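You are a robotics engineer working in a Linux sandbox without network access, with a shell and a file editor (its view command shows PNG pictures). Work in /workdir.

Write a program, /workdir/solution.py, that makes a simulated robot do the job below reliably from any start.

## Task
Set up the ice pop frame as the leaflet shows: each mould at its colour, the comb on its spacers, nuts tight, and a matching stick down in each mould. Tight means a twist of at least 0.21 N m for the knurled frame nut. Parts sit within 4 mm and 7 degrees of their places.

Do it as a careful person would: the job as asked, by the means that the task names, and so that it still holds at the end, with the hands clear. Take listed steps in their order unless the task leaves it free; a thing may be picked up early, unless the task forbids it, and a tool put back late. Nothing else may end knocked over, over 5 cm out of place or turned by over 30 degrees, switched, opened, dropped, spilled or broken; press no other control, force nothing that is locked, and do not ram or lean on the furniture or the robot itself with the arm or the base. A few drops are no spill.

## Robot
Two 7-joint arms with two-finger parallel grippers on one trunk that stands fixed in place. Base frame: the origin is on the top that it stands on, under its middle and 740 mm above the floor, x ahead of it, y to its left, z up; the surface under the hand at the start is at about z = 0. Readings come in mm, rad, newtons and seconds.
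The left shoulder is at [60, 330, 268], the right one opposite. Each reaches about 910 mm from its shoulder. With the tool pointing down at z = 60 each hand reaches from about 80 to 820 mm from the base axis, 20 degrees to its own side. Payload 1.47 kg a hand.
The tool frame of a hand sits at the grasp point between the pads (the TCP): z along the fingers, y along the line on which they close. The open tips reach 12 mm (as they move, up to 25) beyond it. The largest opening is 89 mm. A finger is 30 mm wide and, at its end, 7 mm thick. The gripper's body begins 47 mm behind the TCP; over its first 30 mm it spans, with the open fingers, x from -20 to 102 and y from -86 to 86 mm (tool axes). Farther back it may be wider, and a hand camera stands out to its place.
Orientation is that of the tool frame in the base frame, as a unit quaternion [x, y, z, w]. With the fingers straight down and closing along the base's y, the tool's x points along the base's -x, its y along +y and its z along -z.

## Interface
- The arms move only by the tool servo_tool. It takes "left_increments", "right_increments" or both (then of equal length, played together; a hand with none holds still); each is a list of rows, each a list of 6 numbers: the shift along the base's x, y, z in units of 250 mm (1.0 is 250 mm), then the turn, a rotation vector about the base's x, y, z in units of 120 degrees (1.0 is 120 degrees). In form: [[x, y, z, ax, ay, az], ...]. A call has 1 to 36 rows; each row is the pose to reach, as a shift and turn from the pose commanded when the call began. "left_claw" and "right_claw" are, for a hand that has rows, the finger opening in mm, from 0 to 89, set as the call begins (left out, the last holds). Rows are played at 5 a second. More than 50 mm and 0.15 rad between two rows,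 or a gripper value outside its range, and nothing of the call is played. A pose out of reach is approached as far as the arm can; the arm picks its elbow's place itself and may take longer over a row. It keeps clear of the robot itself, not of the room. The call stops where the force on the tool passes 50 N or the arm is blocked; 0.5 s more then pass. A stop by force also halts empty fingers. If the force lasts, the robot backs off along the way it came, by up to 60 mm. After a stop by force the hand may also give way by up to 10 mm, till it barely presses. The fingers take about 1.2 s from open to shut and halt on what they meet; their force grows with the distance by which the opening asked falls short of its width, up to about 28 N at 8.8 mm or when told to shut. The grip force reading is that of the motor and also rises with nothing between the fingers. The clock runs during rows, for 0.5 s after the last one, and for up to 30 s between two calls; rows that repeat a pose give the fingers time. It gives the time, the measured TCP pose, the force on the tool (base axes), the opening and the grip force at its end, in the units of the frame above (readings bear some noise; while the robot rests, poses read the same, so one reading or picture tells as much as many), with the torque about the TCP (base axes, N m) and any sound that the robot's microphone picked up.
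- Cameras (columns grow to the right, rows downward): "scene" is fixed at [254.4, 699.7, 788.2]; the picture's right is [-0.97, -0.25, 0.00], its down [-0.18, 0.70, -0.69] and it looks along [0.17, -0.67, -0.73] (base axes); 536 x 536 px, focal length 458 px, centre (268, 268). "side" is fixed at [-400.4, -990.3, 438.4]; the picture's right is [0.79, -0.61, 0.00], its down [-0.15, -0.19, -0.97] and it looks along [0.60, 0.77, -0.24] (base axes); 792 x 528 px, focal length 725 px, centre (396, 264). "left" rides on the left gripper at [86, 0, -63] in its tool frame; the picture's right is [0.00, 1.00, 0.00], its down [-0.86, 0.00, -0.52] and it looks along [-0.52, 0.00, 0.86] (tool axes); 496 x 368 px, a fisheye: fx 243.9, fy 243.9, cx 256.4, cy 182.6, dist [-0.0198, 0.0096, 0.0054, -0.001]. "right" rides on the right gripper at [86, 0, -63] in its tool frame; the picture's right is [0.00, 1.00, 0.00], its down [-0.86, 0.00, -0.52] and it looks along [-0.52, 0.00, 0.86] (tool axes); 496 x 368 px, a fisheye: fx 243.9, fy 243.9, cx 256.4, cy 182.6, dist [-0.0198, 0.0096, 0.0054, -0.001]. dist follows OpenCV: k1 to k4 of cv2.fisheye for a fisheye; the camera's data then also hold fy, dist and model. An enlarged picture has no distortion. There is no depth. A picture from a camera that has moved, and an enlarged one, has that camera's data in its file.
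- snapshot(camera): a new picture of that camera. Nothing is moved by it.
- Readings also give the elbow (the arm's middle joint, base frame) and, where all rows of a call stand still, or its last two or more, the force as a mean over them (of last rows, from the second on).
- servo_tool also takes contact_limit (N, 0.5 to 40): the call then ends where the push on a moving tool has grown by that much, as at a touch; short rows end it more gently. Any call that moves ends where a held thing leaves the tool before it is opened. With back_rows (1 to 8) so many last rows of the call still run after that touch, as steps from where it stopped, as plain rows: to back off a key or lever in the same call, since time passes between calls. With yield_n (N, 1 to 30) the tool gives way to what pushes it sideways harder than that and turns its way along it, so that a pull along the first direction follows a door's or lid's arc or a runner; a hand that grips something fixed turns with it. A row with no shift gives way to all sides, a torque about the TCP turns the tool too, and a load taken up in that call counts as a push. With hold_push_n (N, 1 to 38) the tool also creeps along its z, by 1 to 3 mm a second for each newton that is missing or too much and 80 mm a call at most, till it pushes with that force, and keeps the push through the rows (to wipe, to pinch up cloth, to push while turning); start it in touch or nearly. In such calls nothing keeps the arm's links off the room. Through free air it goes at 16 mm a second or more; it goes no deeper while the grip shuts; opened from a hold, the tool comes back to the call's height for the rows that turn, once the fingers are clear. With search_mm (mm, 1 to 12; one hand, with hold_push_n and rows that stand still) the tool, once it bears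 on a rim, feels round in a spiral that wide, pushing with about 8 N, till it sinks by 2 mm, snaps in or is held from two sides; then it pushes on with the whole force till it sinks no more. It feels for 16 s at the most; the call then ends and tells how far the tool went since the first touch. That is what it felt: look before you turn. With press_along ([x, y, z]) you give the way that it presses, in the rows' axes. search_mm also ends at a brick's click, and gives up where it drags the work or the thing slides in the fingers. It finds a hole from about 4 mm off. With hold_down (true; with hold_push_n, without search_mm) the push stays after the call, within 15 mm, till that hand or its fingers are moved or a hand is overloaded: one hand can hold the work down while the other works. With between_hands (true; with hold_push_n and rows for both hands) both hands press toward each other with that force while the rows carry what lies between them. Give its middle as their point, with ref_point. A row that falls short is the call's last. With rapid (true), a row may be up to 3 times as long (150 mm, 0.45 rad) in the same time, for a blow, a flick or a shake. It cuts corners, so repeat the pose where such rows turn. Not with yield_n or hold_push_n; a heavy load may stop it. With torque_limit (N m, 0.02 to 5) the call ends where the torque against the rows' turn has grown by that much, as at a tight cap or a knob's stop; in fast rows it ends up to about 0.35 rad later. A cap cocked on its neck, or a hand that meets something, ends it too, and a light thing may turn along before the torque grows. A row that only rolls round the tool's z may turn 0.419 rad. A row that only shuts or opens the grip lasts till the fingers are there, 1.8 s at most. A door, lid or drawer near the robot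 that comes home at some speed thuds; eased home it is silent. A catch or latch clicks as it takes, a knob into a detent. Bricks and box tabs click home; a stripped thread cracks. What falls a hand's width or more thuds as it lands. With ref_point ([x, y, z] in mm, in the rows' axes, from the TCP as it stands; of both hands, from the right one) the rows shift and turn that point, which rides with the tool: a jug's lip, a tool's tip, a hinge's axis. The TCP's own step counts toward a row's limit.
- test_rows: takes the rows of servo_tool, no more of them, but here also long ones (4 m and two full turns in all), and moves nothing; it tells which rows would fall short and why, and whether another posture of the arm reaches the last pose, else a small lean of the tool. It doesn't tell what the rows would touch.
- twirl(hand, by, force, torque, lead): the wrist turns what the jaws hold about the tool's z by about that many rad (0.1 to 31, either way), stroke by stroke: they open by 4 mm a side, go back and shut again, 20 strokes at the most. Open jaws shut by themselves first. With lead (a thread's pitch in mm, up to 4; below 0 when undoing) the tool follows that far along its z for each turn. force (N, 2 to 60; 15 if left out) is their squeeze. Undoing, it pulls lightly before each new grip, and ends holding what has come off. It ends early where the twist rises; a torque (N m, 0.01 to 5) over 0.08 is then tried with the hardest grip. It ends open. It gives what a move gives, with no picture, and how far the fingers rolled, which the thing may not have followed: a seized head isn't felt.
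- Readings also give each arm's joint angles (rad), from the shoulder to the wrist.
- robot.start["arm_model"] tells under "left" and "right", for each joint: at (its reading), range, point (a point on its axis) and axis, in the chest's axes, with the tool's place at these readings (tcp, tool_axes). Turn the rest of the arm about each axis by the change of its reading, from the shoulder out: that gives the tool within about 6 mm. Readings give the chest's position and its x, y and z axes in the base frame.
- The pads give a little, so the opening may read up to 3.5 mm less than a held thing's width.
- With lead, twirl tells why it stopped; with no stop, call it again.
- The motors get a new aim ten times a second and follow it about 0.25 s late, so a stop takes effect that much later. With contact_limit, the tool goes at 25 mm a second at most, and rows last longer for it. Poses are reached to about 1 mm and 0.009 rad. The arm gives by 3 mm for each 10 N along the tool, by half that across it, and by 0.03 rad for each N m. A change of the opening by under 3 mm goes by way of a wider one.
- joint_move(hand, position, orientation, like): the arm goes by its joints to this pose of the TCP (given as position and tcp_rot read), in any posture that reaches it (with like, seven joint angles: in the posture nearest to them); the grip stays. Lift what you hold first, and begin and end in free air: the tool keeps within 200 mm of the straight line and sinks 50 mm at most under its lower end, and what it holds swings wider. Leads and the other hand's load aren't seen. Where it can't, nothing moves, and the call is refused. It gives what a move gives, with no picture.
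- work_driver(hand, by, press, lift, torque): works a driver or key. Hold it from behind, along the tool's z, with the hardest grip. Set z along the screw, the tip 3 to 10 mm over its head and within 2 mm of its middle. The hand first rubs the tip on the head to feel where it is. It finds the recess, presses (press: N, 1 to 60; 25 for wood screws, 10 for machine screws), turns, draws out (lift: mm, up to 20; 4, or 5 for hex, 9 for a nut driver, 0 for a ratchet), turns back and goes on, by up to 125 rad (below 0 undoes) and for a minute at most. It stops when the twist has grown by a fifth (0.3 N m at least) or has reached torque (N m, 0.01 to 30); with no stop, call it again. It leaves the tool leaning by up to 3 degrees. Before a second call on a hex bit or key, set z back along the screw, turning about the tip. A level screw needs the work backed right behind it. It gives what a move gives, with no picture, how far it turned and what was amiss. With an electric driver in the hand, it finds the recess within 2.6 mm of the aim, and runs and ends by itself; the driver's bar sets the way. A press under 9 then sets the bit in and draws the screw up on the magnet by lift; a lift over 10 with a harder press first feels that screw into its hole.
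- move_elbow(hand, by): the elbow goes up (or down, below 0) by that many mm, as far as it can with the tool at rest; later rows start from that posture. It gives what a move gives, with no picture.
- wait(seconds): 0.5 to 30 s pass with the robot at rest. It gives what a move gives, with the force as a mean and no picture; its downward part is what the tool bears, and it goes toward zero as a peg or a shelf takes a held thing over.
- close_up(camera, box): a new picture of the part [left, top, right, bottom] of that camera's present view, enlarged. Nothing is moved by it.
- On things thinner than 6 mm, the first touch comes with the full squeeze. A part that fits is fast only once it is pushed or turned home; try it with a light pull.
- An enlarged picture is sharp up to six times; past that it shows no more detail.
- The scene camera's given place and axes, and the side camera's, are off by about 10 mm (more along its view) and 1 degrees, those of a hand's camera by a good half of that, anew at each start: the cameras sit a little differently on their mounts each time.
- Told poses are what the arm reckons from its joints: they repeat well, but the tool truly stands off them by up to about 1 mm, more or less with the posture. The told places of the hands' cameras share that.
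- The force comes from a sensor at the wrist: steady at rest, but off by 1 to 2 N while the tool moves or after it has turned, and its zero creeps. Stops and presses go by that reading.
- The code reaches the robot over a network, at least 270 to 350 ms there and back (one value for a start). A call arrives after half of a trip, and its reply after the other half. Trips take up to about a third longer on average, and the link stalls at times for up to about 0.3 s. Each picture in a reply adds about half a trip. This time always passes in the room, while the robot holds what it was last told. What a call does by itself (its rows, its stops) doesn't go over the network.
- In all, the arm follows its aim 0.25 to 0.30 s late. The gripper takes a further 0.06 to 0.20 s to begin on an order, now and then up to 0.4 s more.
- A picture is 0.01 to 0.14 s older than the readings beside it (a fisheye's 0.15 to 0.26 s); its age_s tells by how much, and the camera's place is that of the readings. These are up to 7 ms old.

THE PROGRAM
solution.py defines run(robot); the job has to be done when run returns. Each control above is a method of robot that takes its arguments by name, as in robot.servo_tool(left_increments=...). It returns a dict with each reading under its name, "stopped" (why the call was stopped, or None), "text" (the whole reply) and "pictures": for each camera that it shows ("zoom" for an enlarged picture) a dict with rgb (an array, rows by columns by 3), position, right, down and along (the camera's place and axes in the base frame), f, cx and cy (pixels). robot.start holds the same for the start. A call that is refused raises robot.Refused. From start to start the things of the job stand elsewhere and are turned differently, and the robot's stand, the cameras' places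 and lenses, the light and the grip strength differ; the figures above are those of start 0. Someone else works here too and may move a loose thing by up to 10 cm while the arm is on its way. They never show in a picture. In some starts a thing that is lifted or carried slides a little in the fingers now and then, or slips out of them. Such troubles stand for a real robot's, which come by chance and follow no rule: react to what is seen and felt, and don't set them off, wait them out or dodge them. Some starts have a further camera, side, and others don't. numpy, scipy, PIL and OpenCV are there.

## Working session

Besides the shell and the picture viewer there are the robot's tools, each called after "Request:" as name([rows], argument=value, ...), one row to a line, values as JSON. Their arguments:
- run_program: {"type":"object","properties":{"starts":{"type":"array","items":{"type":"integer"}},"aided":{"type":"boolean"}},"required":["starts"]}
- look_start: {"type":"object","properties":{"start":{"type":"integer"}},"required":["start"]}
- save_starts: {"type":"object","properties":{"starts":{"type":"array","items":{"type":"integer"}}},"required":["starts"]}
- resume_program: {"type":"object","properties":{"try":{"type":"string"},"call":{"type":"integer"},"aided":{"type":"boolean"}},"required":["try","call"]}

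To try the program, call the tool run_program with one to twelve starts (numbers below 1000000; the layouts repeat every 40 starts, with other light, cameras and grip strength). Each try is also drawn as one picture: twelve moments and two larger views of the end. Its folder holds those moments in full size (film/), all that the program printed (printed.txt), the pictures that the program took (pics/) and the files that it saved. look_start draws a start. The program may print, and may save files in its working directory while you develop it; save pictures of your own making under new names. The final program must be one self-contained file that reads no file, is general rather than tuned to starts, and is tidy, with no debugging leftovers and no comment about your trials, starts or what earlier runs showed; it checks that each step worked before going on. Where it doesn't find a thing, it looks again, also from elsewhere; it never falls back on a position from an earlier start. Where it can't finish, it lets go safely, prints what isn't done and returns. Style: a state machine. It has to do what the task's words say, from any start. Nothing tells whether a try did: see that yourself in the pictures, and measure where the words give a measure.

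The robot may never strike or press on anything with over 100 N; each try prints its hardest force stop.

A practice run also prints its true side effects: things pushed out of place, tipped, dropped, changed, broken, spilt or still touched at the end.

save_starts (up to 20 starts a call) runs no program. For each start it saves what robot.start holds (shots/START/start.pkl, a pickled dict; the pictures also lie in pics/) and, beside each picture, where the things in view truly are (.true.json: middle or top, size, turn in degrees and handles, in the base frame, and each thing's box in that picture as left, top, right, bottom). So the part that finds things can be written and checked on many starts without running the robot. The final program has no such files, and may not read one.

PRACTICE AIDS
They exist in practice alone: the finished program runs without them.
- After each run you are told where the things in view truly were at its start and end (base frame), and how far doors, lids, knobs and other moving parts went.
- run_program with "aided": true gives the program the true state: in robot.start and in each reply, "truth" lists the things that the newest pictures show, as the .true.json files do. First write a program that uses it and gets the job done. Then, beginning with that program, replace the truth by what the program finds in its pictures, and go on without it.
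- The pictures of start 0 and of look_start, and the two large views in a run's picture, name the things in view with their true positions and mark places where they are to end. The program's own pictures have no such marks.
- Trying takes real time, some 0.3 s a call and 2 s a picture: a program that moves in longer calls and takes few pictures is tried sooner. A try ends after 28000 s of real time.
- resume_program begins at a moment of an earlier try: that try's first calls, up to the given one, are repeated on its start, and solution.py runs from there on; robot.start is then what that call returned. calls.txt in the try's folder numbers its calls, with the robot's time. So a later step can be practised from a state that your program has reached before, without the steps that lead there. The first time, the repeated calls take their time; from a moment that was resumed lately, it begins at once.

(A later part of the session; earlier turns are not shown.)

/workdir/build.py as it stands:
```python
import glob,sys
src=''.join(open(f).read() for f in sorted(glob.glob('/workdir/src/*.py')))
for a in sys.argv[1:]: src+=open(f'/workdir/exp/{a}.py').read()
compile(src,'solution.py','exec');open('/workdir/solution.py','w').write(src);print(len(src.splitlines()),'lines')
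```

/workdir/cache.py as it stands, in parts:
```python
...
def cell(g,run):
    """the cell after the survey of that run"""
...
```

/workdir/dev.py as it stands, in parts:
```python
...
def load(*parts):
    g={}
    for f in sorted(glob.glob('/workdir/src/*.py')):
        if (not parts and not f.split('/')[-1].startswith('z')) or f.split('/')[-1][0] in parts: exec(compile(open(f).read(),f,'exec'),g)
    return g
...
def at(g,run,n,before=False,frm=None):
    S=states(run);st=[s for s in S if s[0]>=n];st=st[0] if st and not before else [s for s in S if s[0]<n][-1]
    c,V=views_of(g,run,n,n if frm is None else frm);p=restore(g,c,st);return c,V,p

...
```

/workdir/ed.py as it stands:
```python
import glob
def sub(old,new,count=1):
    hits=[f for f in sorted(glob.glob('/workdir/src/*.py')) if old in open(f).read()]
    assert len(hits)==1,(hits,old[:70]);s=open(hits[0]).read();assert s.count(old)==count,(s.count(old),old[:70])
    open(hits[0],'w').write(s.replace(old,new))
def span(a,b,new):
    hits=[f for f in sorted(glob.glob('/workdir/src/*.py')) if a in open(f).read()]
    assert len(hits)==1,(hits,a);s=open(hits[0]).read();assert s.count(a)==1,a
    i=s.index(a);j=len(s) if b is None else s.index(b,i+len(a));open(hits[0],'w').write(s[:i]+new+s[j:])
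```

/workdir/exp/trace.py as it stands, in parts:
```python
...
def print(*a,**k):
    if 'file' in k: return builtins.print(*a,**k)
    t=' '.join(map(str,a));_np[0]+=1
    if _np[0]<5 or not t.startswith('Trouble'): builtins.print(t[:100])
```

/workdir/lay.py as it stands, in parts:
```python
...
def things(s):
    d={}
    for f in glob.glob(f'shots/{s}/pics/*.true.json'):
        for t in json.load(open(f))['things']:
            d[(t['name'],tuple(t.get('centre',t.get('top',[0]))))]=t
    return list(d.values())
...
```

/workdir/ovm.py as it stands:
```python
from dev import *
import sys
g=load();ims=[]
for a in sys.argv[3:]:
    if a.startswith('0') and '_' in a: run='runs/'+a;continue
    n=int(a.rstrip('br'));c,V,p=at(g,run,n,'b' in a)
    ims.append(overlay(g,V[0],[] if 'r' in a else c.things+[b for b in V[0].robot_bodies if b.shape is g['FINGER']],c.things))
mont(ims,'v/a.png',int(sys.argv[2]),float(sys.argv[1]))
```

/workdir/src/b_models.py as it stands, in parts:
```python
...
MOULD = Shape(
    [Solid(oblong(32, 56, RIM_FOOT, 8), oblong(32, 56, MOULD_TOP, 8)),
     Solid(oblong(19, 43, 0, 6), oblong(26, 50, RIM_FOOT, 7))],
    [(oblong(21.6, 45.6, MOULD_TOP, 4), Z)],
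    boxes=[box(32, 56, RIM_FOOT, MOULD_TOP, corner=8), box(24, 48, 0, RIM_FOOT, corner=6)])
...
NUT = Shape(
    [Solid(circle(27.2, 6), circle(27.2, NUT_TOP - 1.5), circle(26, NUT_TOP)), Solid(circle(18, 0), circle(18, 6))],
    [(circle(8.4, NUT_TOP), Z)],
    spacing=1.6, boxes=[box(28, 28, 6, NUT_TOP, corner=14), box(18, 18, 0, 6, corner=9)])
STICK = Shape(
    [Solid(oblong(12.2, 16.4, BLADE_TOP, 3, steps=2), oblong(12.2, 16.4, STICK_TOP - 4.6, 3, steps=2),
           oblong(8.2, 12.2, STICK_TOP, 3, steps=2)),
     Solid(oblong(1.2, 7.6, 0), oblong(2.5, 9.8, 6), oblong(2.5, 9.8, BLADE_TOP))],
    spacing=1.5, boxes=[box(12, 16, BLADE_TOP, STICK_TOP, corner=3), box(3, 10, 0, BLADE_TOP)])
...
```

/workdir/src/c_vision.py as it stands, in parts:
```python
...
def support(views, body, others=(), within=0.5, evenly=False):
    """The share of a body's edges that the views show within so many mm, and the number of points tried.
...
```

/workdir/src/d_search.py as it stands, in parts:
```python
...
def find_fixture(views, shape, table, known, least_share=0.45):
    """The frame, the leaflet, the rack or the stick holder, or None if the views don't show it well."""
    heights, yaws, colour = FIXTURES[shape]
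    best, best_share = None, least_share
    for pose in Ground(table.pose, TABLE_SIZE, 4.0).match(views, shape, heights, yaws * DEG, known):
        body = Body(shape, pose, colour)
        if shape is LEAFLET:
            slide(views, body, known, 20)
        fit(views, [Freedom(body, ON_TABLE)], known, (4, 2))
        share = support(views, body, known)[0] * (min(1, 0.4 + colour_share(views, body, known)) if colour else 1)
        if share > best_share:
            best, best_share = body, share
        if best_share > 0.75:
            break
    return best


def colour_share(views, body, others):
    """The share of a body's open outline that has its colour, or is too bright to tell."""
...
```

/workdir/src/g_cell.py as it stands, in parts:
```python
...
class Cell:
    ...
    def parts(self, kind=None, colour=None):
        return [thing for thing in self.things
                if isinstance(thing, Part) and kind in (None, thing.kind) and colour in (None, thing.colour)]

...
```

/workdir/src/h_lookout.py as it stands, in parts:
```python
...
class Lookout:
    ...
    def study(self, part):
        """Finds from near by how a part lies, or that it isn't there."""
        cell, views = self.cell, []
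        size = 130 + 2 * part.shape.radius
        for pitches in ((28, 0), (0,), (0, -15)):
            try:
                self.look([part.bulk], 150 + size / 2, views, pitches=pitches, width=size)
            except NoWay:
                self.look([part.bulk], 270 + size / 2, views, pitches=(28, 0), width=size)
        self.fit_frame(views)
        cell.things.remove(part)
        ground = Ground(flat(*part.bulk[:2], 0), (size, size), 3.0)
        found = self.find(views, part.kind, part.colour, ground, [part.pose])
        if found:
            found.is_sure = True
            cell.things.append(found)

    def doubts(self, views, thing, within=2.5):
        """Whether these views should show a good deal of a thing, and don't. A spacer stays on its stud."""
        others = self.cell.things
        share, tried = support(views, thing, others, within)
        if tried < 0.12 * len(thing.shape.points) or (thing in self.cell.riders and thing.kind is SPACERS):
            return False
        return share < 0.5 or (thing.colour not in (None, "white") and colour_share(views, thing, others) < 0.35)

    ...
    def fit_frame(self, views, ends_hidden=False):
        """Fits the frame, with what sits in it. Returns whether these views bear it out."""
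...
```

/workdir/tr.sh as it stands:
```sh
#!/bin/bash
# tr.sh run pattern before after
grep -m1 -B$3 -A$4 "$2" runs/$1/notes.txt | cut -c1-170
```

```bash
cd /workdir && for s in 412 473 431; do echo "== $s"; ./tr.sh 051_start$s "TROUBLE" 4 5 | cut -c1-200 | head -40; done; sed -n 90,100p runs/051_start416/notes.txt | cut -c1-200; cat src/f_motion.py
```

```text
== 412
173   298   lower [0.6 -0.4 0.5|-0.0 0.0 0.1] [-0.8 -0.1  2. ] [-0.05  0.06  0.05]
176   301     refit green mould [1.0 -0.5 0.0|-0.0 0.0 0.0] 0.95
176   301 == green mould (167.3 -68.1 0.0|-0.0 -0.0 -120.0) left w56/70 p0 r0 cost 1.0 -> green mould at -24 mm cpu 0.1
180   305     refit green mould [0.0 0.2 0.0|0.0 -0.0 0.1] 0.84
180   305 TROUBLE approach something has changed around [260. -36.   6.]
191   322     frame True [0.0 0.4 -0.1|-0.0 -0.0 0.1] 0.89 1341
191   322   recover cpu 1.3
202   341     frame True [3.3 -1.4 0.1|0.0 0.0 -0.9] 0.00 0
202   341 == green mould (167.4 -68.1 0.0|-0.0 0.0 59.9) right w56/70 p0 r0 cost 1.4 -> green mould at -24 mm cpu 0.1
208   351     refit green mould [-0.6 0.2 0.0|-0.0 0.0 0.1] 0.92
== 473
 16    22     detour 80 cpu 0.3
 24    43 TROUBLE travel the right arm can't make way
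 24    43     detour None cpu 0.7
 24    43 TROUBLE travel no free way for the right arm
 27    52     detour 158 cpu 0.8
 45   112     detour 76 cpu 1.0
 63   146 survey cpu 35 (292.0 152.1 0.0|-0.0 0.0 -133.4) (0.2 1.3 -4.4|-0.2 -0.1 -0.3) (-0.7 2.0 -3.6|0.5 0.2 0.3) missing 0 [] []
== 431
175   307     refit green mould [0.4 -0.1 0.0|-0.0 0.0 -0.6] 1.02
175   307 == white spacer (69.6 -136.6 0.0|0.0 -0.0 -91.5) left w20/34 p0 r0 cost 2.2 -> white spacer at +170 mm cpu 0.8
183   322     refit white spacer [0.4 0.3 0.0|0.0 0.0 -0.0] 0.85
185   327   grip 18.7 [0.  0.1 0.1]
192   335 TROUBLE travel the left hand would fall short
192   335 TROUBLE carry the left hand would fall short
193   338   recover cpu 0.0
206   355     frame True [0.2 1.0 0.6|0.0 -0.0 -0.1] 0.95 467
211   358     load [-0.3 -0.1 -0.2|-0.1 0.2 -0.0] 0.85 198
211   358     frame True [0.1 -0.1 -0.5|0.0 -0.0 -0.0] 0.90 205
405   709     frame True [-0.2 0.1 0.1|0.0 -0.0 -0.0] 0.93 217
406   714   lower [0.3 -0.5 0.5|-0.0 0.1 -0.1] [-0.6  0.3  3.7] [0.08 0.08 0.02]
409   718     frame True [0.0 -0.0 -0.3|-0.0 -0.0 0.0] 0.95 182
409   718     refit white spacer [0.3 0.2 0.0|0.0 -0.0 0.0] 0.89
409   718 == white spacer (150.8 -214.2 0.0|-0.0 0.0 -97.7) left w20/34 p-10 r0 cost 4.9 -> white spacer at +170 mm cpu 0.6
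413   724 TROUBLE travel the left hand would fall short
413   724 == white spacer (150.8 -214.2 0.0|-0.0 0.0 -97.7) right w20/34 p20 r0 cost 7.5 -> white spacer at +170 mm cpu 1.2
419   736     refit white spacer [-0.4 -0.2 0.0|0.0 0.0 -0.0] 0.94
421   742   grip 19.1 [-0.3  0.5 -0.1]
428   747     load [0.1 -0.7 0.2|0.2 -0.1 0.1] 0.83 221
428   747     frame True [0.0 -0.3 -0.1|-0.0 -0.0 0.0] 0.99 223


# ---------------------------------------------------------------- moving

CAMERA = shift([86, 0, -63]) @ turn(Y * -31.1 * DEG) @ turn(Z * np.pi / 2)
STAND_BALLS = np.array([[-10, 0, 25, 58], [-10, 0, 70, 52], [-85, 0, 85, 40]]
                       + [[-22 - 0.135 * z, 0, z, 27] for z in range(120, 1000, 30)])
JOINT_LEVERS = np.array([450, 500, 300, 400, 200, 270, 100])
OPEN = 89.0


class Trouble(Exception):
    """A step did not go as planned."""


class NoWay(Trouble):
    """An arm can't get to a pose."""


@functools.cache
def pointing_down(yaw, pitch=0.0):
    """The tool's axes with its x, the camera's side, toward yaw. Pitch lifts that side."""
    return turn(Z * yaw) @ turn(X * np.pi) @ turn(Y * pitch)


def blend(start, goal, share):
    return shift(share * (goal - start)[:3, 3]) @ about(start[:3, 3], share * turn_between(start, goal)) @ start


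def between(start, goal, step=45.0):
    """Poses along the straight way from start to goal, at most a row apart."""
    count = int(max(norm((goal - start)[:3, 3]) / step, norm(turn_between(start, goal)) / 0.13)) + 1
    return [blend(start, goal, k / count) for k in range(1, count + 1)]


def ball_gaps(balls, others):
    return (distance.cdist(balls[:, :3], others[:, :3]) - others[:, 3]).min(1, initial=np.inf) - balls[:, 3]


class Space:
    """The boxes of some bodies, and some balls, that are to be kept clear of."""

    def __init__(self, bodies, balls=NO_BALLS):
        boxes = [(inverse(body.pose @ pose), *sizes) for body in bodies for pose, *sizes in body.shape.boxes]
        boxes.append((shift(Z * 500), np.array([5000, 5000, 500]), 0))
        self.backs, self.halves, self.corners = map(np.array, zip(*boxes))
        self.balls = balls

    def box_gaps(self, points, which):
        backs, corners = self.backs[which], self.corners[which][:, None]
        out = np.abs(points @ backs[:, :3, :3].transpose(0, 2, 1) + backs[:, None, :3, 3]) - self.halves[which][:, None]
        x, y, z = out[..., 0] + corners, out[..., 1] + corners, out[..., 2]
        side = np.hypot(np.maximum(x, 0), np.maximum(y, 0)) + np.minimum(np.maximum(x, y), 0) - corners
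        return np.hypot(np.maximum(side, 0), np.maximum(z, 0)) + np.minimum(np.maximum(side, z), 0)

    def gap(self, balls, enough=30.0, floor=True):
        """How far these balls are from the nearest thing, up to what is enough."""
        middle = balls[:, :3].mean(0, keepdims=True)
        spread = np.max(norm(balls[:, :3] - middle) + balls[:, 3])
        near = self.box_gaps(middle, slice(None))[:, 0] < spread + enough
        near[-1] &= floor
        to_boxes = (self.box_gaps(balls[:, :3], near) - balls[:, 3]).min(initial=enough)
        return min(to_boxes, ball_gaps(balls, self.balls).min())

    def way_out(self, balls, way=Z):
        """The shift along this way after which these balls are clear."""
        return way * next((far for far in range(0, 130, 5) if self.gap(balls + [*way * far, 0]) > 12), 130)


class Arm:
    """One arm with its hand and camera."""

    def __init__(self, cell, hand):
        self.cell, self.hand = cell, hand
        chest = shift(cell.readings["chest position"])
        chest[:3, :3] = np.transpose(cell.readings["chest axes"])
        self.linkage = Linkage(cell.readings["arm_model"][hand], chest)
        self.lens = cell.readings["pictures"][hand]
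        self.mount = Mount()
        self.load = self.load_in_tool = None
        self.aim = self.pose
        self.dice = np.random.default_rng(0)

    def reading(self, name):
        return np.array(self.cell.readings[f"{self.hand}_{name}"], float)

    @property
    def pose(self):
        pose = shift(self.reading("position"))
        pose[:3, :3] = Rotation.from_quat(self.reading("tcp_rot")).as_matrix()
        return pose

    @property
    def joints(self):
        return self.reading("joint angles")

    @property
    def opening(self):
        return float(np.clip(self.reading("gripper_width"), 0, OPEN))

    @property
    def other(self):
        return next(arm for arm in self.cell.arms if arm is not self)

    @property
    def is_gripping(self):
        return self.opening > 1.5 and self.reading("gripper_force") > 8

    def carried_balls(self):
        """Balls for the hand and its load, in the tool frame."""
        load = [move_balls(self.load_in_tool, shape_balls(self.load.shape))] if self.load else []
        return np.vstack([hand_balls(self.opening)] + load)

    def balls(self, joints):
        tool = self.linkage.forward(joints)[0]
        return np.vstack([self.linkage.balls(joints), move_balls(tool, self.carried_balls())])

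    def shared_space(self):
        """The room, with the other arm in it as it stands."""
        return self.cell.space(self.load, balls=self.other.balls(self.other.joints) + [0, 0, 0, 10])

    def gap(self, space, joints, carried):
        """How far the arm, with these balls at its tool, is from the room and from its own upper links."""
        links, carried = self.linkage.balls(joints), move_balls(self.linkage.forward(joints)[0], carried)
        folded = min(ball_gaps(carried, links[:9]).min() - 15, 200 * (2.62 - joints[5]))
        return min(space.gap(carried), space.gap(links[3:], 40) - 10, folded)

    def swing(self, pose):
        """The bearing of the wrist from the shoulder, and the heading of the camera's side, for a pose."""
        bearing = heading(pose[:3, 3] - 250 * pose[:3, 2] - self.linkage.shoulder)
        return np.array([bearing, bearing + wrap(heading(pose[:3, 1]) + np.pi / 2 - bearing)])

    def effort(self, goal, start=None):
        """About how many seconds a move to this pose takes; more to reach backward, or behind the stand."""
        start = self.pose if start is None else start
        swing = self.swing(goal)
        seconds = max(*np.abs(swing - self.swing(start)) * [2.2, 1.5], norm(goal[:3, 3] - start[:3, 3]) / 200)
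        inward = -np.sign(self.linkage.shoulder[1]) * swing[0]
        return seconds + 6 * max(0, abs(inward) - 1.4) + 30 * max(0, inward - 1.6)

    def picture(self, point=None, width=None, slope=1.0):
        """A view that is so many mm wide about a point, or else a wide one whose borders lie at that slope."""
        size, f = np.array(self.lens["rgb"].shape[1::-1]), self.lens["f"]
        centre = np.array([self.lens["cx"], 0.0])
        if point is not None:
            local = apply(inverse(self.pose @ CAMERA @ self.mount.pose), point)
            centre += [0, self.lens["cy"]] + f * np.arctan2(norm(local[:2]), local[2]) * unit(local[:2])
            slope = min(slope, width / 2 / norm(local))
        half = min(f * np.arctan(np.sqrt(2) * slope) / np.sqrt(2), size[1] / 2)
        centre = np.clip(centre, half, size - half)
        reply = self.cell.call("close_up", camera=self.hand, box=[int(v) for v in (*(centre - half), *(centre + half))])
        picture = reply["pictures"]["zoom"]
        tool = camera_pose(picture) @ inverse(CAMERA)
        hand = [Body(shape, tool @ pose) for shape in (FINGER, KNUCKLE) for pose in finger_poses(self.opening)]
        balls = np.vstack([self.linkage.balls(self.joints), self.other.balls(self.other.joints), STAND_BALLS[9:]])
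        return View(picture, self.mount, hand + [Body(PALM, tool)] + self.cell.trunk, balls)

    def picture_of(self, part):
        return self.picture(part.bulk, 600 if part.kind is COMBS else 170, slope=1.4)

    def rows(self, poses):
        start = self.aim
        rows = [[*(pose[:3, 3] - start[:3, 3]) / 250, *turn_between(start, pose) / (120 * DEG)] for pose in poses]
        return {f"{self.hand}_increments": np.array(rows).tolist()}

    def one_call(self, poses):
        """As many of these poses as one call can take."""
        start = self.pose
        return list(itertools.takewhile(lambda pose: norm(turn_between(start, pose)) < 3.0, poses[:34]))

    def play(self, poses, claw=None, **options):
        """Takes the tool through these poses. Returns why it was stopped, or None."""
        if claw is not None:
            options[f"{self.hand}_claw"] = float(claw)
        stopped = self.cell.call("servo_tool", **self.rows(poses), **options)["stopped"]
        off = norm(self.pose[:3, 3] - poses[-1][:3, 3]) > 2.5 or norm(turn_between(self.pose, poses[-1])) > 0.02
        self.aim = blend(poses[-1], self.pose, 1.0 if stopped or off else 0.2)
        if self.load and not self.is_gripping:
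            self.cell.call("wait", seconds=1.5)
        if self.load and ("left the tool" in (stopped or "") or not self.is_gripping):
            raise Trouble(f"the {self.load} slipped out of the fingers")
        return stopped

    def grip_to(self, opening):
        self.play([self.aim], opening)

    def can_reach(self, poses):
        return "fall short" not in self.cell.call("test_rows", **self.rows(poses))["text"]

    def confirm(self, poses):
        if not self.can_reach(poses):
            raise NoWay(f"the {self.hand} hand would fall short")

    def move(self, poses):
        """Plays poses through free air, and makes sure that the last one was reached."""
        stopped = self.play(poses)
        if stopped or norm(self.pose[:3, 3] - poses[-1][:3, 3]) > 8 or norm(turn_between(self.pose, poses[-1])) > 0.06:
            raise Trouble(stopped or f"the {self.hand} hand fell short")

    def lift_clear(self):
        """Lifts the load clear of what is round it, and returns whether it came free.

        It goes straight up or the way that the hand came. A lying stick may first be drawn out from under things.
        """
        space, start = self.cell.space(self.load), self.aim
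        balls, hand = self.load.balls(), move_balls(start, hand_balls(self.opening))
        outs = [np.zeros(3)]
        if self.load.kind is STICKS and tilt_of(self.load.pose) > 1:
            outs += [far * self.load.pose[:3, 2] + Z * 1.5 for far in range(15, 130, 15)]
        ways = []
        for out, (cost, rise) in itertools.product(outs, ((0, Z), (30, -start[:3, 2]))):
            knots = [shift(step) @ start for step in (outs[0], out, out + space.way_out(balls + [*out, 0], rise))]
            for pose in between(*knots[:2], 4) + between(*knots[1:], 4):
                gaps = [space.gap(moved + (pose - start)[:, 3], floor=False) for moved in (balls, hand)]
                cost += 0.3 + max(0, -gaps[0]) + 10 * max(0, 1 - gaps[1])
            ways.append((cost, between(*knots[:2], 20) + between(*knots[1:], 20)))
        ways = [way for _, way in sorted(ways, key=lambda option: option[0])]
        caught = self.play(next(filter(self.can_reach, ways), ways[0]), contact_limit=8)
        if caught:
            self.play(between(self.aim, start, 20), contact_limit=12)
        return not caught

    def back_out(self):
        """Lets go, and draws the hand back from whatever is near it."""
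        if self.is_gripping or self.opening < 1.5:
            self.grip_to(min(self.opening + 8, OPEN))
        if self.pose[2, 3] < 220:
            self.play(between(self.aim, self.aim @ shift(-Z * 50)), contact_limit=10)

    def raised(self, joints, z):
        """The angles with the tool at height z, drawn in or let out as far as the arm's reach needs."""
        pose = self.linkage.forward(joints)[0]
        out = unit((pose[:3, 3] - self.linkage.shoulder) * [1, 1, 0])
        for stretch in (0, -50, 50, -130):
            angles = self.linkage.follow(joints, shift(Z * (z - pose[2, 3]) + out * stretch) @ pose, swivel=0.0)
            if angles is not None:
                return angles
        return joints

    def stations(self, knots):
        """Joint angles along straight lines between these knots, half a row apart, with a rest at each knot."""
        path = []
        for start, end in zip(knots, knots[1:]):
            poses = [self.linkage.forward(joints)[0] for joints in np.linspace(start, end, 9)]
            rows = np.cumsum([0] + [max(norm(b[:3, 3] - a[:3, 3]) / 42, norm(turn_between(a, b)) / 0.128, 1e-6)
                                    for a, b in zip(poses, poses[1:])])
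            if rows[-1] > 0.03:
                shares = np.interp(np.linspace(0, rows[-1], 2 * int(rows[-1]) + 3), rows, np.linspace(0, 1, 9))
                path += [start + share * (end - start) for share in shares[1:]] + [end, end]
        return path[:-2] or [knots[-1]] * 2

    def route(self, end, space):
        """The best way to these joint angles, straight or up, over and down, or None."""
        start, carried = self.joints, self.carried_balls()
        least = min(4, *[self.gap(space, joints, carried) for joints in (start, end)]) - 0.7
        top = max(self.linkage.forward(joints)[0][2, 3] for joints in (start, end))
        best, best_cost = None, np.inf
        for rise in (None, 0, 35, 80, 140, 220):
            knots = [start, end] if rise is None else [start, *[self.raised(q, top + rise) for q in (start, end)], end]
            path = self.stations(knots)
            cost = len(path)
            for joints in path:
                gap = self.gap(space, joints, carried) if cost < best_cost else -np.inf
                cost += np.square(max(0, 26 - gap) / 7) if gap > least else np.inf
            if cost < best_cost:
                best, best_cost = path, cost
        return best

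    def detour(self, end, space):
        """A way to these joint angles round whatever is in between, with ample room if possible, or None."""
        return self.grow_way(end, space, 25) or self.grow_way(end, space, 12)

    def grow_way(self, end, space, room):
        """A way that keeps this much room, grown at random from both of its ends, or None."""
        start, carried, dice = self.linkage.posture(self.pose), self.carried_balls(), self.dice
        ends = np.array([self.joints if start is None else start, end])

        def margins(joints):
            """The arm's gap to the room, and how far its wrist is ahead of the shoulder's axis."""
            ahead = turn(Z * self.linkage.sense * joints[0])[:3, 0]
            wrist = self.linkage.forward(joints)[1][4]
            return np.array([self.gap(space, joints, carried), (wrist - self.linkage.shoulder) @ ahead])

        at_ends = np.array([margins(joints) - 1 for joints in ends])

        def is_free(joints):
            near_ends = at_ends + np.abs(joints - ends).max(1, keepdims=True) * [25, 40]
            return np.all(margins(joints) > np.minimum([room, 75], near_ends.min(0)))

        def is_open(a, b):
            return all(map(is_free, np.linspace(b, a, 2 + int(np.abs((a - b) * JOINT_LEVERS).sum() / 25))[:-1]))

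        trees = [[[joints]] for joints in ends]
        for _ in range(400):
            target = dice.uniform([ends[:, 0].min() - 0.6, -1.1, 0, 0.8, 0, -0.5, -2.8],
                                  [ends[:, 0].max() + 0.6, 0.8, 0, 2.8, 0, 0.5, 2.8])
            target[5] += np.pi - target[1] - target[3]
            reached = []
            for tree in sorted(trees, key=len):
                chain = min(tree, key=lambda chain: norm((chain[-1] - target) * JOINT_LEVERS))
                if not reached:
                    target = chain[-1] + (target - chain[-1]) * min(1, 120 / norm((target - chain[-1]) * JOINT_LEVERS))
                if not is_open(chain[-1], target):
                    break
                tree.append(chain + [target])
                reached.append(tree)
            if len(reached) == 2:
                rest, knots = trees[0][-1][1:] + trees[1][-1][-2::-1], [ends[0]]
                while rest:
                    skip = next((k for k in range(len(rest) - 1, 0, -1) if is_open(knots[-1], rest[k])), 0)
                    knots, rest = knots + [rest[skip]], rest[skip + 1:]
                return self.stations(knots)
        return None

    def drive(self, path, goal, onward=()):
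        """Follows a route. Where the elbow would stray too far from it, the arm first takes the planned posture."""
        rows = [(joints, self.linkage.forward(joints)[0]) for joints in path[1:-1:2]] + [(path[-1], goal)]
        space = self.shared_space()
        while rows:
            usable = max(1, self.rows_in_posture(space, rows))
            poses = self.one_call([pose for _, pose in rows[:usable]])
            if len(poses) > 3:
                self.confirm(poses)
            self.move(poses)
            planned, rows = rows[len(poses) - 1][0], rows[len(poses):]
            ahead = rows[:6] or [(self.linkage.follow(planned, pose, swivel=0.0), pose) for pose in onward]
            if self.rows_in_posture(space, ahead) < len(ahead):
                self.take_posture(planned, poses[-1])

    def take_posture(self, joints, pose):
        """Goes over to these joint angles for the same pose, or failing that lifts the elbow out of harm's way."""
        try:
            self.cell.call("joint_move", hand=self.hand, position=pose[:3, 3].tolist(), like=joints.tolist(),
                           orientation=Rotation.from_matrix(pose[:3, :3]).as_quat().tolist())
        except Trouble:
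            self.cell.call("move_elbow", hand=self.hand, by=300)
        self.aim = self.pose

    def rows_in_posture(self, space, rows):
        """How many of these rows the arm can take with its links close enough to the planned ones."""
        joints = self.joints
        for count, (planned, pose) in enumerate(rows):
            joints = self.linkage.follow(joints, pose)
            if joints is None or planned is None:
                return count
            links = self.linkage.balls(joints)[3:]
            off = norm(links - self.linkage.balls(planned)[3:]).max()
            if off > 230 or (off > 30 and space.gap(links) < 22) or abs(joints[2]) > max(1.3, abs(planned[2]) + 0.5):
                return count
        return len(rows)

    def travel(self, goal, opening=None, onward=(), later=()):
        """Goes to a pose in free air, from which the onward poses can be reached.

        The other arm makes way for these and for the later poses. The fingers close to the opening before the
        way, or open to it after it.
        """
        if opening and opening < self.opening - 1:
            self.grip_to(opening)
        end, space = self.linkage.posture(goal), self.cell.space(self.load)
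        path = None if end is None else self.route(end, space) or self.detour(end, space)
        if not path:
            raise NoWay(f"no free way for the {self.hand} arm")
        postures = path[::-2] + [self.linkage.follow(end, pose) for pose in [*onward, shift(Z * 40) @ goal]]
        postures += map(self.linkage.posture, later)
        self.other.make_way(np.vstack([self.balls(joints) for joints in postures if joints is not None]))
        self.drive(path, goal, onward)
        if opening and opening > self.opening + 1:
            self.grip_to(opening)
        if onward:
            self.confirm(onward)

    def gap_to(self, joints, swept):
        """How far the arm is from the balls that the other one sweeps. Its shoulder can't leave, so less will do."""
        gaps = ball_gaps(self.balls(joints), swept)
        return min(gaps[3:].min(), 1.5 * gaps[:3].min())

    def make_way(self, swept):
        """Parks the arm clear of these balls, and well away from the work, unless it is clear already."""
        if self.gap_to(self.joints, swept) > 45:
            return
        space = self.shared_space()
        roll = np.clip(self.joints[6], -2.5, 2.5)
        postures = [np.array([bearing, shoulder, 0, elbow, 0, np.pi - shoulder - elbow, roll])
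                    for bearing in np.arange(-160, 161, 20) * DEG
                    for shoulder, elbow in ((-0.5, 2.35), (0.0, 1.9), (0.3, 1.2), (-0.7, 1.9))]
        work = swept[:, :3].mean(0)
        postures.sort(key=lambda joints: np.abs(joints - self.joints).max()
                      - min(norm(self.linkage.forward(joints)[0][:3, 3] - work), 750) / 280)
        parkings = [(joints, self.gap_to(joints, swept)) for joints in postures
                    if self.gap(space, joints, self.carried_balls()) > 15]
        parkings.sort(key=lambda pair: -min(pair[1], 100) // 10)
        for way, count in ((self.route, 12), (self.detour, 2)):
            for joints, gap in parkings[:count]:
                if gap > 25 and (path := way(joints, space)):
                    with contextlib.suppress(NoWay):
                        self.drive(path, self.linkage.forward(joints)[0])
                        if self.gap_to(self.joints, swept) < min(gap - 5, 60):
                            self.take_posture(joints, self.aim)
                        return
        raise NoWay(f"the {self.hand} arm can't make way")
```

```bash
cd /workdir && python3 - <<'EOF'
from ed import *
sub('''        self.fit_frame(views)
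        cell.things.remove(part)''','''        if support(views, cell.frame, cell.things)[1] > 100:
            self.fit_frame(views)
        cell.things.remove(part)''')
EOF
python3 ovm.py 0.5 3 051_start412 180 191 202; grep -n "comb" runs/051_start412/notes.txt | head -5 | cut -c1-200
```

```text
87:298   507 == blue comb (259.6 -36.1 0.0|-0.0 0.0 -90.0) left w36/50 p0 r0 cost 5.5 -> blue comb at +0 mm cpu 0.0
88:303   512     refit blue comb [0.6 -0.2 0.0|0.0 -0.0 0.0] 1.01
95:316   530     refit blue comb [0.6 0.5 -0.0|0.0 0.0 0.0] 1.00
```

View /workdir/v/a.png

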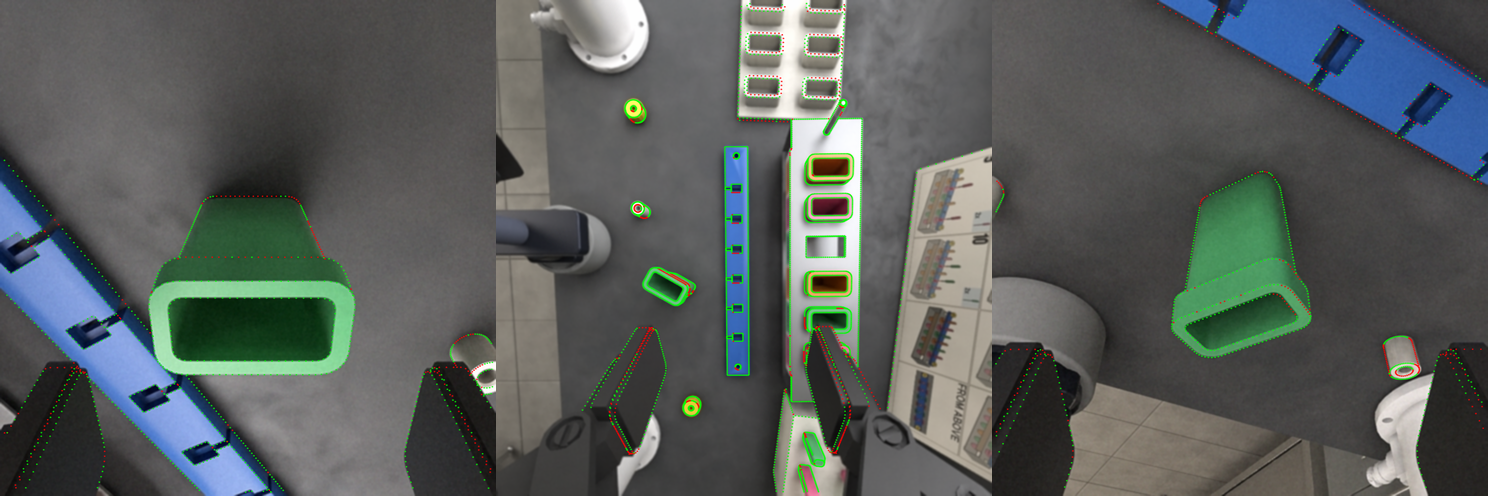

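```bash
cd /workdir && python3 -W ignore - <<'EOF'
from dev import *
g=load();c,V,p=at(g,'runs/051_start412',180,True)
comb=c.parts(g['COMBS'])[0]
print(g['support'](V,comb,c.things,4),g['colour_share'](V,comb,c.things))
from ed import *
sub('''        return share < 0.5 or (thing.colour not in (None, "white") and colour_share(views, thing, others) < 0.35)''',
'''        told_by_colour = thing.shape in (MOULD, STICK, NUT)
        return share < 0.5 or (told_by_colour and colour_share(views, thing, others) < 0.35)''')
EOF
grep -n "^NUT\b\|^NUT \|^MOULD \|^STICK " src/b_models.py; cat src/j_job.py
```

```text
(np.float64(1.0000000000000002), np.float64(390.0)) 0.2
25:MOULD = Shape(
38:NUT = Shape(
42:STICK = Shape(


# ---------------------------------------------------------------- the job

SEATINGS = {MOULDS: (10.0, PLATE_TOP), SPACERS: (PLATE_TOP, STUD_TOP), COMBS: (102.0, STUD_TOP),
            NUTS: (121.5, STUD_TOP), STICKS: (38.0, 114.0)}
LOOSE = {MOULDS: 8, SPACERS: 5, COMBS: 4, NUTS: 3.5, STICKS: 3}
THREAD_PITCH, THREAD_RUN = 1.25, 7.5
TWIST = 0.36
PATIENCE = 25
AWKWARD = 70


class Seat:
    """A place in the frame for one part. The part's foot enters it at the mouth and ends at the height."""

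    def __init__(self, cell, kind, colour, x):
        self.cell, self.kind, self.colour, self.x = cell, kind, colour, x
        self.height, mouth = SEATINGS[kind]
        self.depth = mouth - self.height
        self.run_down, self.tight = 0.0, False

    def __str__(self):
        return f"{self.colour} {self.kind.name} at {self.x:+.0f} mm"

    @property
    def part(self):
        return next((part for part in self.cell.riders if part.seat is self), None)

    @property
    def done(self):
        return self.part is not None and (self.tight or self.kind is not NUTS)

    @property
    def pose(self):
        base = self.cell.frame.pose
        for part in self.cell.riders:
            if part.kind is COMBS and self.kind is STICKS:
                base = part.pose @ shift(-Z * part.seat.height)
        return base @ shift([self.x, 0, self.height])

    def poses(self, step=15):
        step = step if self.kind.is_round else 360 if self.kind is COMBS else 180
        return [self.pose @ turn(Z * yaw * DEG) for yaw in range(0, 360, step)]

    def goals(self):
        """Poses to let a part go at, each with a cost. A stick may slide the last bit, if the hand needs the room."""
        slides = (0, SLIDE, 2 * SLIDE) if self.kind is STICKS else (0,)
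        return [(slide, shift(Z * slide) @ pose) for slide in slides for pose in self.poses()]

    def nearest(self, pose):
        return max(self.poses(1), key=lambda seated: seated[:3, 0] @ pose[:3, 0])

    def holds(self, part):
        """Whether this part sits here. A nut does so anywhere on its thread."""
        if (part.kind, part.colour) != (self.kind, self.colour):
            return False
        off = part.bulk - apply(self.pose, part.kind.middle)
        if self.kind is NUTS:
            off[2] -= np.clip(off[2], -THREAD_RUN, 2)
        askew = turn_between(part.pose, self.nearest(part.pose)) * [1, 1, 0.5]
        return norm(off) < 3.5 and norm(askew) < 6 * DEG

    def take(self, part):
        part.pose = shift(-Z * self.run_down) @ self.nearest(part.pose)
        part.seat, part.at_rest = self, True


class Slit(Seat):
    """The place in the holder where a stick stands, and to which it goes back."""

    pose = None

    def __init__(self, stick):
        super().__init__(None, STICKS, stick.colour, 0)
        self.pose, self.depth = stick.pose, BLADE_TOP

    def take(self, part):
        part.pose, part.at_rest = self.pose, True


def seats_for(cell, labels):
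    """All seats, in the leaflet's order."""
    seats = []
    for kind, colour, count in PARTS:
        places = [x for x, label in zip(SLOTS, labels) if label == colour] or (STUDS if count == 2 else [0.0])
        seats += [Seat(cell, kind, colour, x) for x in places]
    return seats


def next_transfer(cell, parts, seats, shunned):
    """The best move toward filling these seats: straight in, by way of the table, or first of a part in the way."""
    on_frame = [part for part in parts if Space([cell.frame]).gap(part.balls(), floor=False) < 25 < part.bulk[2] - 50]
    pairs = min((list(zip(parts, order)) for order in itertools.permutations(seats)),
                key=lambda pairs: sum(norm(part.middle - seat.pose[:3, 3]) ** 2 - 1e7 * (part.seat is seat)
                                      for part, seat in pairs))
    pairs = [(part, seat) for part, seat in pairs if part in on_frame] or pairs
    planners = [(GripPlanner(cell, part, shunned), seat) for part, seat in pairs]
    direct = cheapest(planner.plan_into(seat) for planner, seat in planners)
    if direct and direct.cost < AWKWARD:
        return direct
    planners = [(planner, seat) for planner, seat in planners if not planner.part.seat]
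    aside = cheapest(planner.plan_aside(seat) for planner, seat in planners
                     if not (direct and planner.part.set_aside))
    if plan := cheapest([direct, aside]) or cheapest(planner.plan_room() for planner, _ in planners):
        return plan
    for part, _ in pairs:
        cell.things.remove(part)
    raise Trouble(f"the {parts[0]} can't be gripped as it seems to lie")


class Job:
    """The state machine. Each state is a method that does one step, checks it, and returns the next state."""

    def __init__(self, robot):
        self.cell = Cell(robot)
        self.lookout = Lookout(self.cell)
        self.shunned = []
        self.transfer = None
        self.most_done = self.tries = 0

    def run(self):
        state = self.survey
        while state:
            try:
                state = state()
            except Trouble as trouble:
                print(f"Trouble in '{state.__name__}': {trouble}")
                self.tries += 1
                state = self.recover if self.tries < PATIENCE else self.give_up
            except Exception as error:
                print(f"Error in '{state.__name__}': {error!r}")
                state = state != self.give_up and self.give_up

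    def survey(self):
        self.cell.seats = seats_for(self.cell, self.lookout.survey())
        return self.choose

    def choose(self):
        """Plans the next transfer for the first step of the leaflet that isn't done."""
        cell = self.cell
        self.transfer = None
        for seat, part in itertools.product(cell.seats, cell.parts()):
            if not seat.part and not part.seat and seat.holds(part):
                seat.take(part)
        seats = [seat for seat in cell.seats if not seat.done]
        done = len(cell.seats) - len(seats)
        self.tries, self.most_done = (0, done) if done > self.most_done else (self.tries + 1, self.most_done)
        if self.tries >= PATIENCE:
            return self.give_up
        if not seats:
            return self.inspect
        kind, colour = seats[0].kind, seats[0].colour
        seats = [seat for seat in seats if seat.kind is kind and seat.colour == colour]
        parts = [part for part in cell.parts(kind, colour) if not part.seat or part.seat in seats]
        if not parts:
            raise Trouble(f"no {colour} {kind.name} is in sight")
        for part in parts:
            if not part.is_sure and not part.seat:
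                self.lookout.study(part)
                return self.choose
        self.transfer = next_transfer(cell, parts, seats, self.shunned)
        return self.approach

    def approach(self):
        """Takes the open hand over the part, and looks whether it is still there."""
        plan, cell = self.transfer, self.cell
        arm, part, grip, pick = plan.arm, plan.part, plan.grip, plan.pick
        over = grip.backed_off(pick)
        try:
            arm.travel(over, grip.opening, between(over, pick), [grip.backed_off(plan.goal @ grip.in_part)])
        except NoWay:
            self.shunned.append((arm, pick))
            return self.choose
        view = arm.picture_of(part)
        if part.refit([view], cell.things, span=10) < SEEN or self.lookout.doubts([view], part):
            raise Trouble(f"the {part} isn't where it was")
        self.lookout.check_around(view, part.bulk)
        moved = norm((plan.pick - pick)[:3, 3]) > 5 or norm(turn_between(pick, plan.pick)) > 0.12
        if moved or GripPlanner(cell, part, []).tightness(arm, grip, plan.pick) == np.inf:
            return self.choose
        return self.grip

    def grip(self):
        plan = self.transfer
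        arm, part, grip = plan.arm, plan.part, plan.grip
        last = [plan.pick @ shift(-Z * back) for back in (7, 3, 0)]
        first = plan.pick @ shift(Z * (8 - grip.standoff))
        arm.play([first] + between(first, last[0]) + last[1:], contact_limit=5)
        if norm((arm.pose - plan.pick)[:3, 3]) > 3:
            raise Trouble(f"the fingers met something on the way to the {part}")
        if isinstance(grip, Hook):
            return self.drag
        if part.seat and part.kind is NUTS:
            return self.tighten
        arm.grip_to(0)
        if not -4 < arm.opening - grip.width < 3:
            raise Trouble(f"the {part} isn't between the fingers")
        arm.load, arm.load_in_tool, part.seat = part, inverse(grip.in_part), None
        return self.lift

    def lift(self):
        plan, arm = self.transfer, self.transfer.arm
        if not arm.lift_clear():
            arm.load = None
            raise Trouble(f"the {plan.part} is caught")
        return self.rake if plan.errand else self.redirect if plan.failures else self.carry

    def rake(self):
        """Sweeps a part out of its corner with the held stick. Where it has got to is found out later."""
        plan, arm = self.transfer, self.transfer.arm
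        errand, plan.errand = plan.errand, None
        part, rake, start = errand.part, errand.grip, errand.pick
        way = (errand.goal - part.pose)[:3, 3]
        end = shift(way + rake.SLACK * unit(way)) @ start
        self.shunned.append((arm, start))
        arm.travel(rake.backed_off(start), onward=between(rake.backed_off(start), start) + between(start, end))
        part.is_sure = False
        if not arm.play(between(arm.aim, start, 6), contact_limit=4):
            arm.play(between(arm.aim, end, 6) + [shift(way) @ start], contact_limit=4)
        arm.move(between(arm.aim, rake.backed_off(arm.aim), 20))
        return self.carry

    def redirect(self):
        """After a failure with the part still in hand, finds the frame anew and tries again, or sets the part aside."""
        plan, arm, cell = self.transfer, self.transfer.arm, self.cell
        goal, views = None, []
        if plan.seat and plan.failures < 3:
            self.lookout.look(apply(cell.frame.pose, [[x, 0, PLATE_TOP] for x in SLOTS]), 330, views, [arm], (0, 20))
            self.lookout.follow_frame(views)
            planner = GripPlanner(cell, plan.part, self.shunned)
            goal = planner.best_goal(arm, plan.grip, arm.pose, plan.seat.goals(), plan.seat.depth + HOVER)[1]
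        if goal is None:
            plan.seat, goal = None, GripPlanner(cell, plan.part, self.shunned).place_aside(arm, plan.grip)
        plan.goal = goal
        return self.carry

    def carry(self):
        plan, arm = self.transfer, self.transfer.arm
        above = shift(Z * (plan.depth + HOVER if plan.seat else 30)) @ plan.place
        arm.travel(above, onward=between(above, plan.place))
        return self.aim

    def drag(self):
        plan, arm = self.transfer, self.transfer.arm
        if arm.play(between(arm.aim, shift((plan.goal - plan.part.pose)[:3, 3]) @ arm.aim, 5.5), contact_limit=12):
            raise Trouble(f"the {plan.part} caught on something")
        arm.aim = arm.pose
        return self.release

    def aim(self):
        """Finds, from one place, how the part sits in the fingers and where its seat is."""
        plan, arm = self.transfer, self.transfer.arm
        wide = arm.picture_of(plan.part)
        close = arm.picture(plan.part.middle, min(2.6 * plan.part.shape.radius + 25, 130))
        seen = self.lookout.fit_load(arm, [close, wide], roll=0.3 + abs(plan.grip.roll) / 3)
        if plan.seat:
            if not seen:
                raise Trouble(f"the {plan.part} isn't seen in the fingers")
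            if not self.lookout.fit_frame([wide], ends_hidden=plan.part.kind is COMBS):
                raise Trouble("the frame isn't where it was")
            plan.goal = shift(Z * plan.early) @ plan.seat.nearest(plan.goal)
        return self.lower

    def lower(self):
        """Lowers the part onto its goal, slowly where it enters the seat and where it comes to rest."""
        plan, arm, depth = self.transfer, self.transfer.arm, self.transfer.depth
        heights = np.r_[np.arange(depth + 4, depth - 6, -2.0), np.arange(depth - 9, 3, -5.0), 1.5]
        heights = [height for height in heights if 1 < height < plan.short + 1] + [-0.5]
        poses = [shift(Z * height) @ plan.place for height in heights]
        arm.play(between(arm.aim, poses[0]) + poses[1:], contact_limit=7)
        return self.feel if plan.seat and plan.short > LOOSE[plan.part.kind] else self.release

    def feel(self):
        """Where the part has stopped short of its seat, presses it lightly, and then feels round for the way in."""
        plan, arm, short = self.transfer, self.transfer.arm, self.transfer.short
        for search in ({}, {"search_mm": 4}, {"search_mm": 7}):
            arm.play([arm.aim] * 7, hold_push_n=8, press_along=[0, 0, -1], **search)
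            arm.aim = arm.pose
            if plan.short < max(short - 3, LOOSE[plan.part.kind]):
                plan.goal = shift(-Z * plan.short) @ plan.part.pose
                return self.lower
        raise Trouble(f"the {plan.part} doesn't go into its seat")

    def tighten(self):
        """Runs a nut down by some turns. It is tight if it takes the full twist at the end of its thread."""
        plan, arm, seat = self.transfer, self.transfer.arm, self.transfer.seat
        reply = self.cell.call("twirl", hand=arm.hand, by=11 * STROKE, lead=THREAD_PITCH, torque=TWIST)
        seat.run_down = min(THREAD_RUN, seat.run_down + THREAD_PITCH * reply["fingers rolled"] / (2 * np.pi))
        seat.tight = "rose to the torque" in (reply["stopped"] or "")
        if seat.tight and seat.run_down < THREAD_RUN - 3:
            print(f"The {seat} binds, and is turned back.")
            turns = seat.run_down / THREAD_PITCH + 1
            seat.run_down, seat.tight = 0.0, False
            self.cell.call("twirl", hand=arm.hand, by=-2 * np.pi * turns, lead=-THREAD_PITCH, torque=2 * TWIST)
        arm.aim = arm.pose
        plan.goal = shift(-Z * seat.run_down) @ seat.nearest(plan.goal)
        return self.release

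    def release(self):
        plan, arm = self.transfer, self.transfer.arm
        arm.load = None
        arm.grip_to(plan.grip.opening)
        if stopped := arm.play(between(arm.aim, plan.grip.backed_off(arm.aim), 20)):
            raise Trouble(stopped)
        return self.check

    def check(self):
        """Looks whether the part stays where it was put."""
        plan, part, things = self.transfer, self.transfer.part, self.cell.things
        part.pose = shift(-Z * plan.early) @ plan.goal
        part.at_rest, part.set_aside = True, plan.seat is None
        if plan.early:
            self.lookout.study(part)
            return self.choose
        view = plan.arm.picture_of(part)
        if plan.seat:
            self.lookout.fit_frame([view])
            plan.seat.take(part)
        if part.refit([view], things, span=4) < SEEN or (plan.seat and not plan.seat.holds(part)):
            raise Trouble(f"the {part} isn't where it was put")
        if plan.seat:
            plan.seat.take(part)
            fit([view], [part.freedom()], things, (3, 2))
        return self.choose

    def recover(self):
        """Sets down what is still held, or else frees the hand and looks anew where the trouble was."""
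        plan, cell = self.transfer, self.cell
        if not cell.seats:
            return self.survey
        if not plan:
            self.lookout.rescan(cell.frame.middle)
            return self.choose
        arm, part = plan.arm, plan.part
        self.shunned.append((arm, plan.place if arm.load else plan.pick))
        cell.call("wait", seconds=1.5)
        if arm.load and arm.is_gripping and not part.seat:
            plan.failures += 1
            return self.lift
        arm.load = part.seat = self.transfer = None
        cell.things.remove(part)
        arm.back_out()
        self.lookout.rescan(part.bulk)
        return self.choose

    def inspect(self):
        """Looks over the finished frame from both sides, which also leaves the hands clear of it."""
        cell, views = self.cell, []
        for _ in range(3):
            self.lookout.look(apply(cell.frame.pose, [[x, 0, 110] for x in SLOTS]), 290, views, pitches=(0, -20))
        self.lookout.follow_frame(views)
        amiss = [part for part in cell.riders if self.lookout.doubts(views, part)]
        for part in amiss:
            cell.things.remove(part)
        if amiss:
            raise Trouble(f"the {amiss[0]} isn't in its seat")
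        print("The frame is set up.")

    def give_up(self):
        """Lowers what is held until it rests on something, lets go, and tells what is left to do."""
        for arm in self.cell.arms:
            with contextlib.suppress(Trouble):
                if arm.load:
                    arm.play(between(arm.aim, shift(-Z * arm.load.heights.min()) @ arm.aim), contact_limit=4)
            arm.load = None
            with contextlib.suppress(Trouble):
                arm.back_out()
        print("Not done:", ", ".join(str(seat) for seat in self.cell.seats if not seat.done) or "the whole job")


def run(robot):
    Job(robot).run()
```

```bash
cd /workdir && awk 'length>120' src/*.py; python3 build.py logtail trace
```

```text
2559 lines
```

Request:
run_program(starts=[416,437])

```text
start 416: the program ran to its end; ended at 1087 s after 469 calls; force stops 0; side effects: none; picture: runs/052_start416/film.png
truly, at the start (base frame, mm): ice pop frame middle [354.0, -30.0, 65.0], turned -90.0 degrees; orange pop mould middle [543.0, 253.0, 42.0], turned 149.0 degrees; pink pop mould middle [317.0, 225.0, 50.0], turned -90.0 degrees; green pop mould middle [366.0, 431.0, 25.0], turned 1.0 degrees; orange pop mould middle [317.0, 285.0, 50.0], turned -90.0 degrees; green pop mould middle [467.0, 163.0, 42.0], turned -92.0 degrees; pink pop mould middle [479.0, 392.0, 42.0], turned -75.0 degrees; orange pop stick middle [374.0, -384.0, 62.0], turned -84.0 degrees; pink pop stick middle [429.0, -330.0, 62.0], turned -84.0 degrees; green pop stick middle [434.0, -378.0, 62.0], turned -84.0 degrees; orange pop stick middle [424.0, -283.0, 62.0], turned -84.0 degrees; green pop stick middle [364.0, -289.0, 62.0], turned -84.0 degrees; pink pop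 stick middle [369.0, -337.0, 62.0], turned -84.0 degrees; stick comb middle [254.0, -106.0, 6.0], turned 95.0 degrees; spacer middle [239.0, 151.0, 11.0], turned 126.0 degrees; spacer middle [150.0, -214.0, 11.0], turned -104.0 degrees
truly, at the end (base frame, mm): ice pop frame middle [354.0, -30.0, 65.0], turned -90.0 degrees; orange pop mould middle [355.0, -55.0, 52.0], turned 90.0 degrees; pink pop mould middle [355.0, -151.0, 52.0], turned -90.0 degrees; green pop mould middle [355.0, -7.0, 52.0], turned 90.0 degrees; orange pop mould middle [355.0, 89.0, 52.0], turned -90.0 degrees; green pop mould middle [355.0, -103.0, 52.0], turned -90.0 degrees; pink pop mould middle [355.0, 42.0, 52.0], turned -90.0 degrees; orange pop stick middle [355.0, -53.0, 96.0], turned -90.0 degrees; pink pop stick middle [356.0, 43.0, 96.0], turned -90.0 degrees; green pop stick middle [356.0, -102.0, 96.0], turned -90.0 degrees; orange pop stick middle [356.0, 89.0, 96.0], turned -90.0 degrees; green pop stick middle [355.0, -6.0, 96.0], turned -90.0 degrees; pink pop stick middle [356.0, -149.0, 96.0], turned -90.0 degrees; stick comb middle [355.0, -30.0, 108.0], turned -90.0 degrees; spacer middle [355.0, 140.0, 91.0], turned 109.0 degrees; spacer middle [356.0, -200.0, 91.0], turned -128.0 degrees
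The frame is set up.
t 1086.6 calls 469

start 437: the program ran to its end; ended at 1116 s after 484 calls; force stops 0; side effects: none; picture: runs/052_start437/film.png
truly, at the start (base frame, mm): ice pop frame middle [314.0, -63.0, 65.0], turned -89.0 degrees; orange pop mould middle [397.0, 253.0, 50.0], turned -88.0 degrees; pink pop mould middle [313.0, 191.0, 50.0], turned -88.0 degrees; green pop mould middle [191.0, 342.0, 13.0], turned 174.0 degrees; orange pop mould middle [311.0, 251.0, 50.0], turned -88.0 degrees; green pop mould middle [399.0, 193.0, 50.0], turned -88.0 degrees; pink pop mould middle [497.0, 367.0, 13.0], turned 21.0 degrees; orange pop stick middle [315.0, -480.0, 62.0], turned -63.0 degrees; pink pop stick middle [347.0, -410.0, 62.0], turned -63.0 degrees; green pop stick middle [369.0, -453.0, 62.0], turned -63.0 degrees; orange pop stick middle [326.0, -367.0, 62.0], turned -63.0 degrees; green pop stick middle [272.0, -394.0, 62.0], turned -63.0 degrees; pink pop stick middle [294.0, -437.0, 62.0], turned -63.0 degrees; stick comb middle [217.0, -74.0, 6.0], turned -87.0 degrees; spacer middle [133.0, 11.0, 11.0], turned -70.0 degrees; spacer middle [154.0, -271.0, 11.0], turned -129.0 degrees
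truly, at the end (base frame, mm): ice pop frame middle [314.0, -63.0, 65.0], turned -89.0 degrees; orange pop mould middle [314.0, 58.0, 52.0], turned -89.0 degrees; pink pop mould middle [316.0, -182.0, 52.0], turned -89.0 degrees; green pop mould middle [315.0, -39.0, 52.0], turned -89.0 degrees; orange pop mould middle [315.0, -86.0, 52.0], turned -89.0 degrees; green pop mould middle [317.0, -135.0, 52.0], turned -89.0 degrees; pink pop mould middle [314.0, 9.0, 52.0], turned -89.0 degrees; orange pop stick middle [316.0, -85.0, 96.0], turned -89.0 degrees; pink pop stick middle [314.0, 10.0, 96.0], turned -89.0 degrees; green pop stick middle [316.0, -133.0, 96.0], turned -89.0 degrees; orange pop stick middle [314.0, 59.0, 96.0], turned -89.0 degrees; green pop stick middle [315.0, -37.0, 96.0], turned -89.0 degrees; pink pop stick middle [318.0, -182.0, 96.0], turned -89.0 degrees; stick comb middle [315.0, -62.0, 108.0], turned -89.0 degrees; spacer middle [313.0, 107.0, 91.0], turned -103.0 degrees; spacer middle [318.0, -233.0, 91.0], turned -134.0 degrees
The frame is set up.
t 1115.1 calls 484
```

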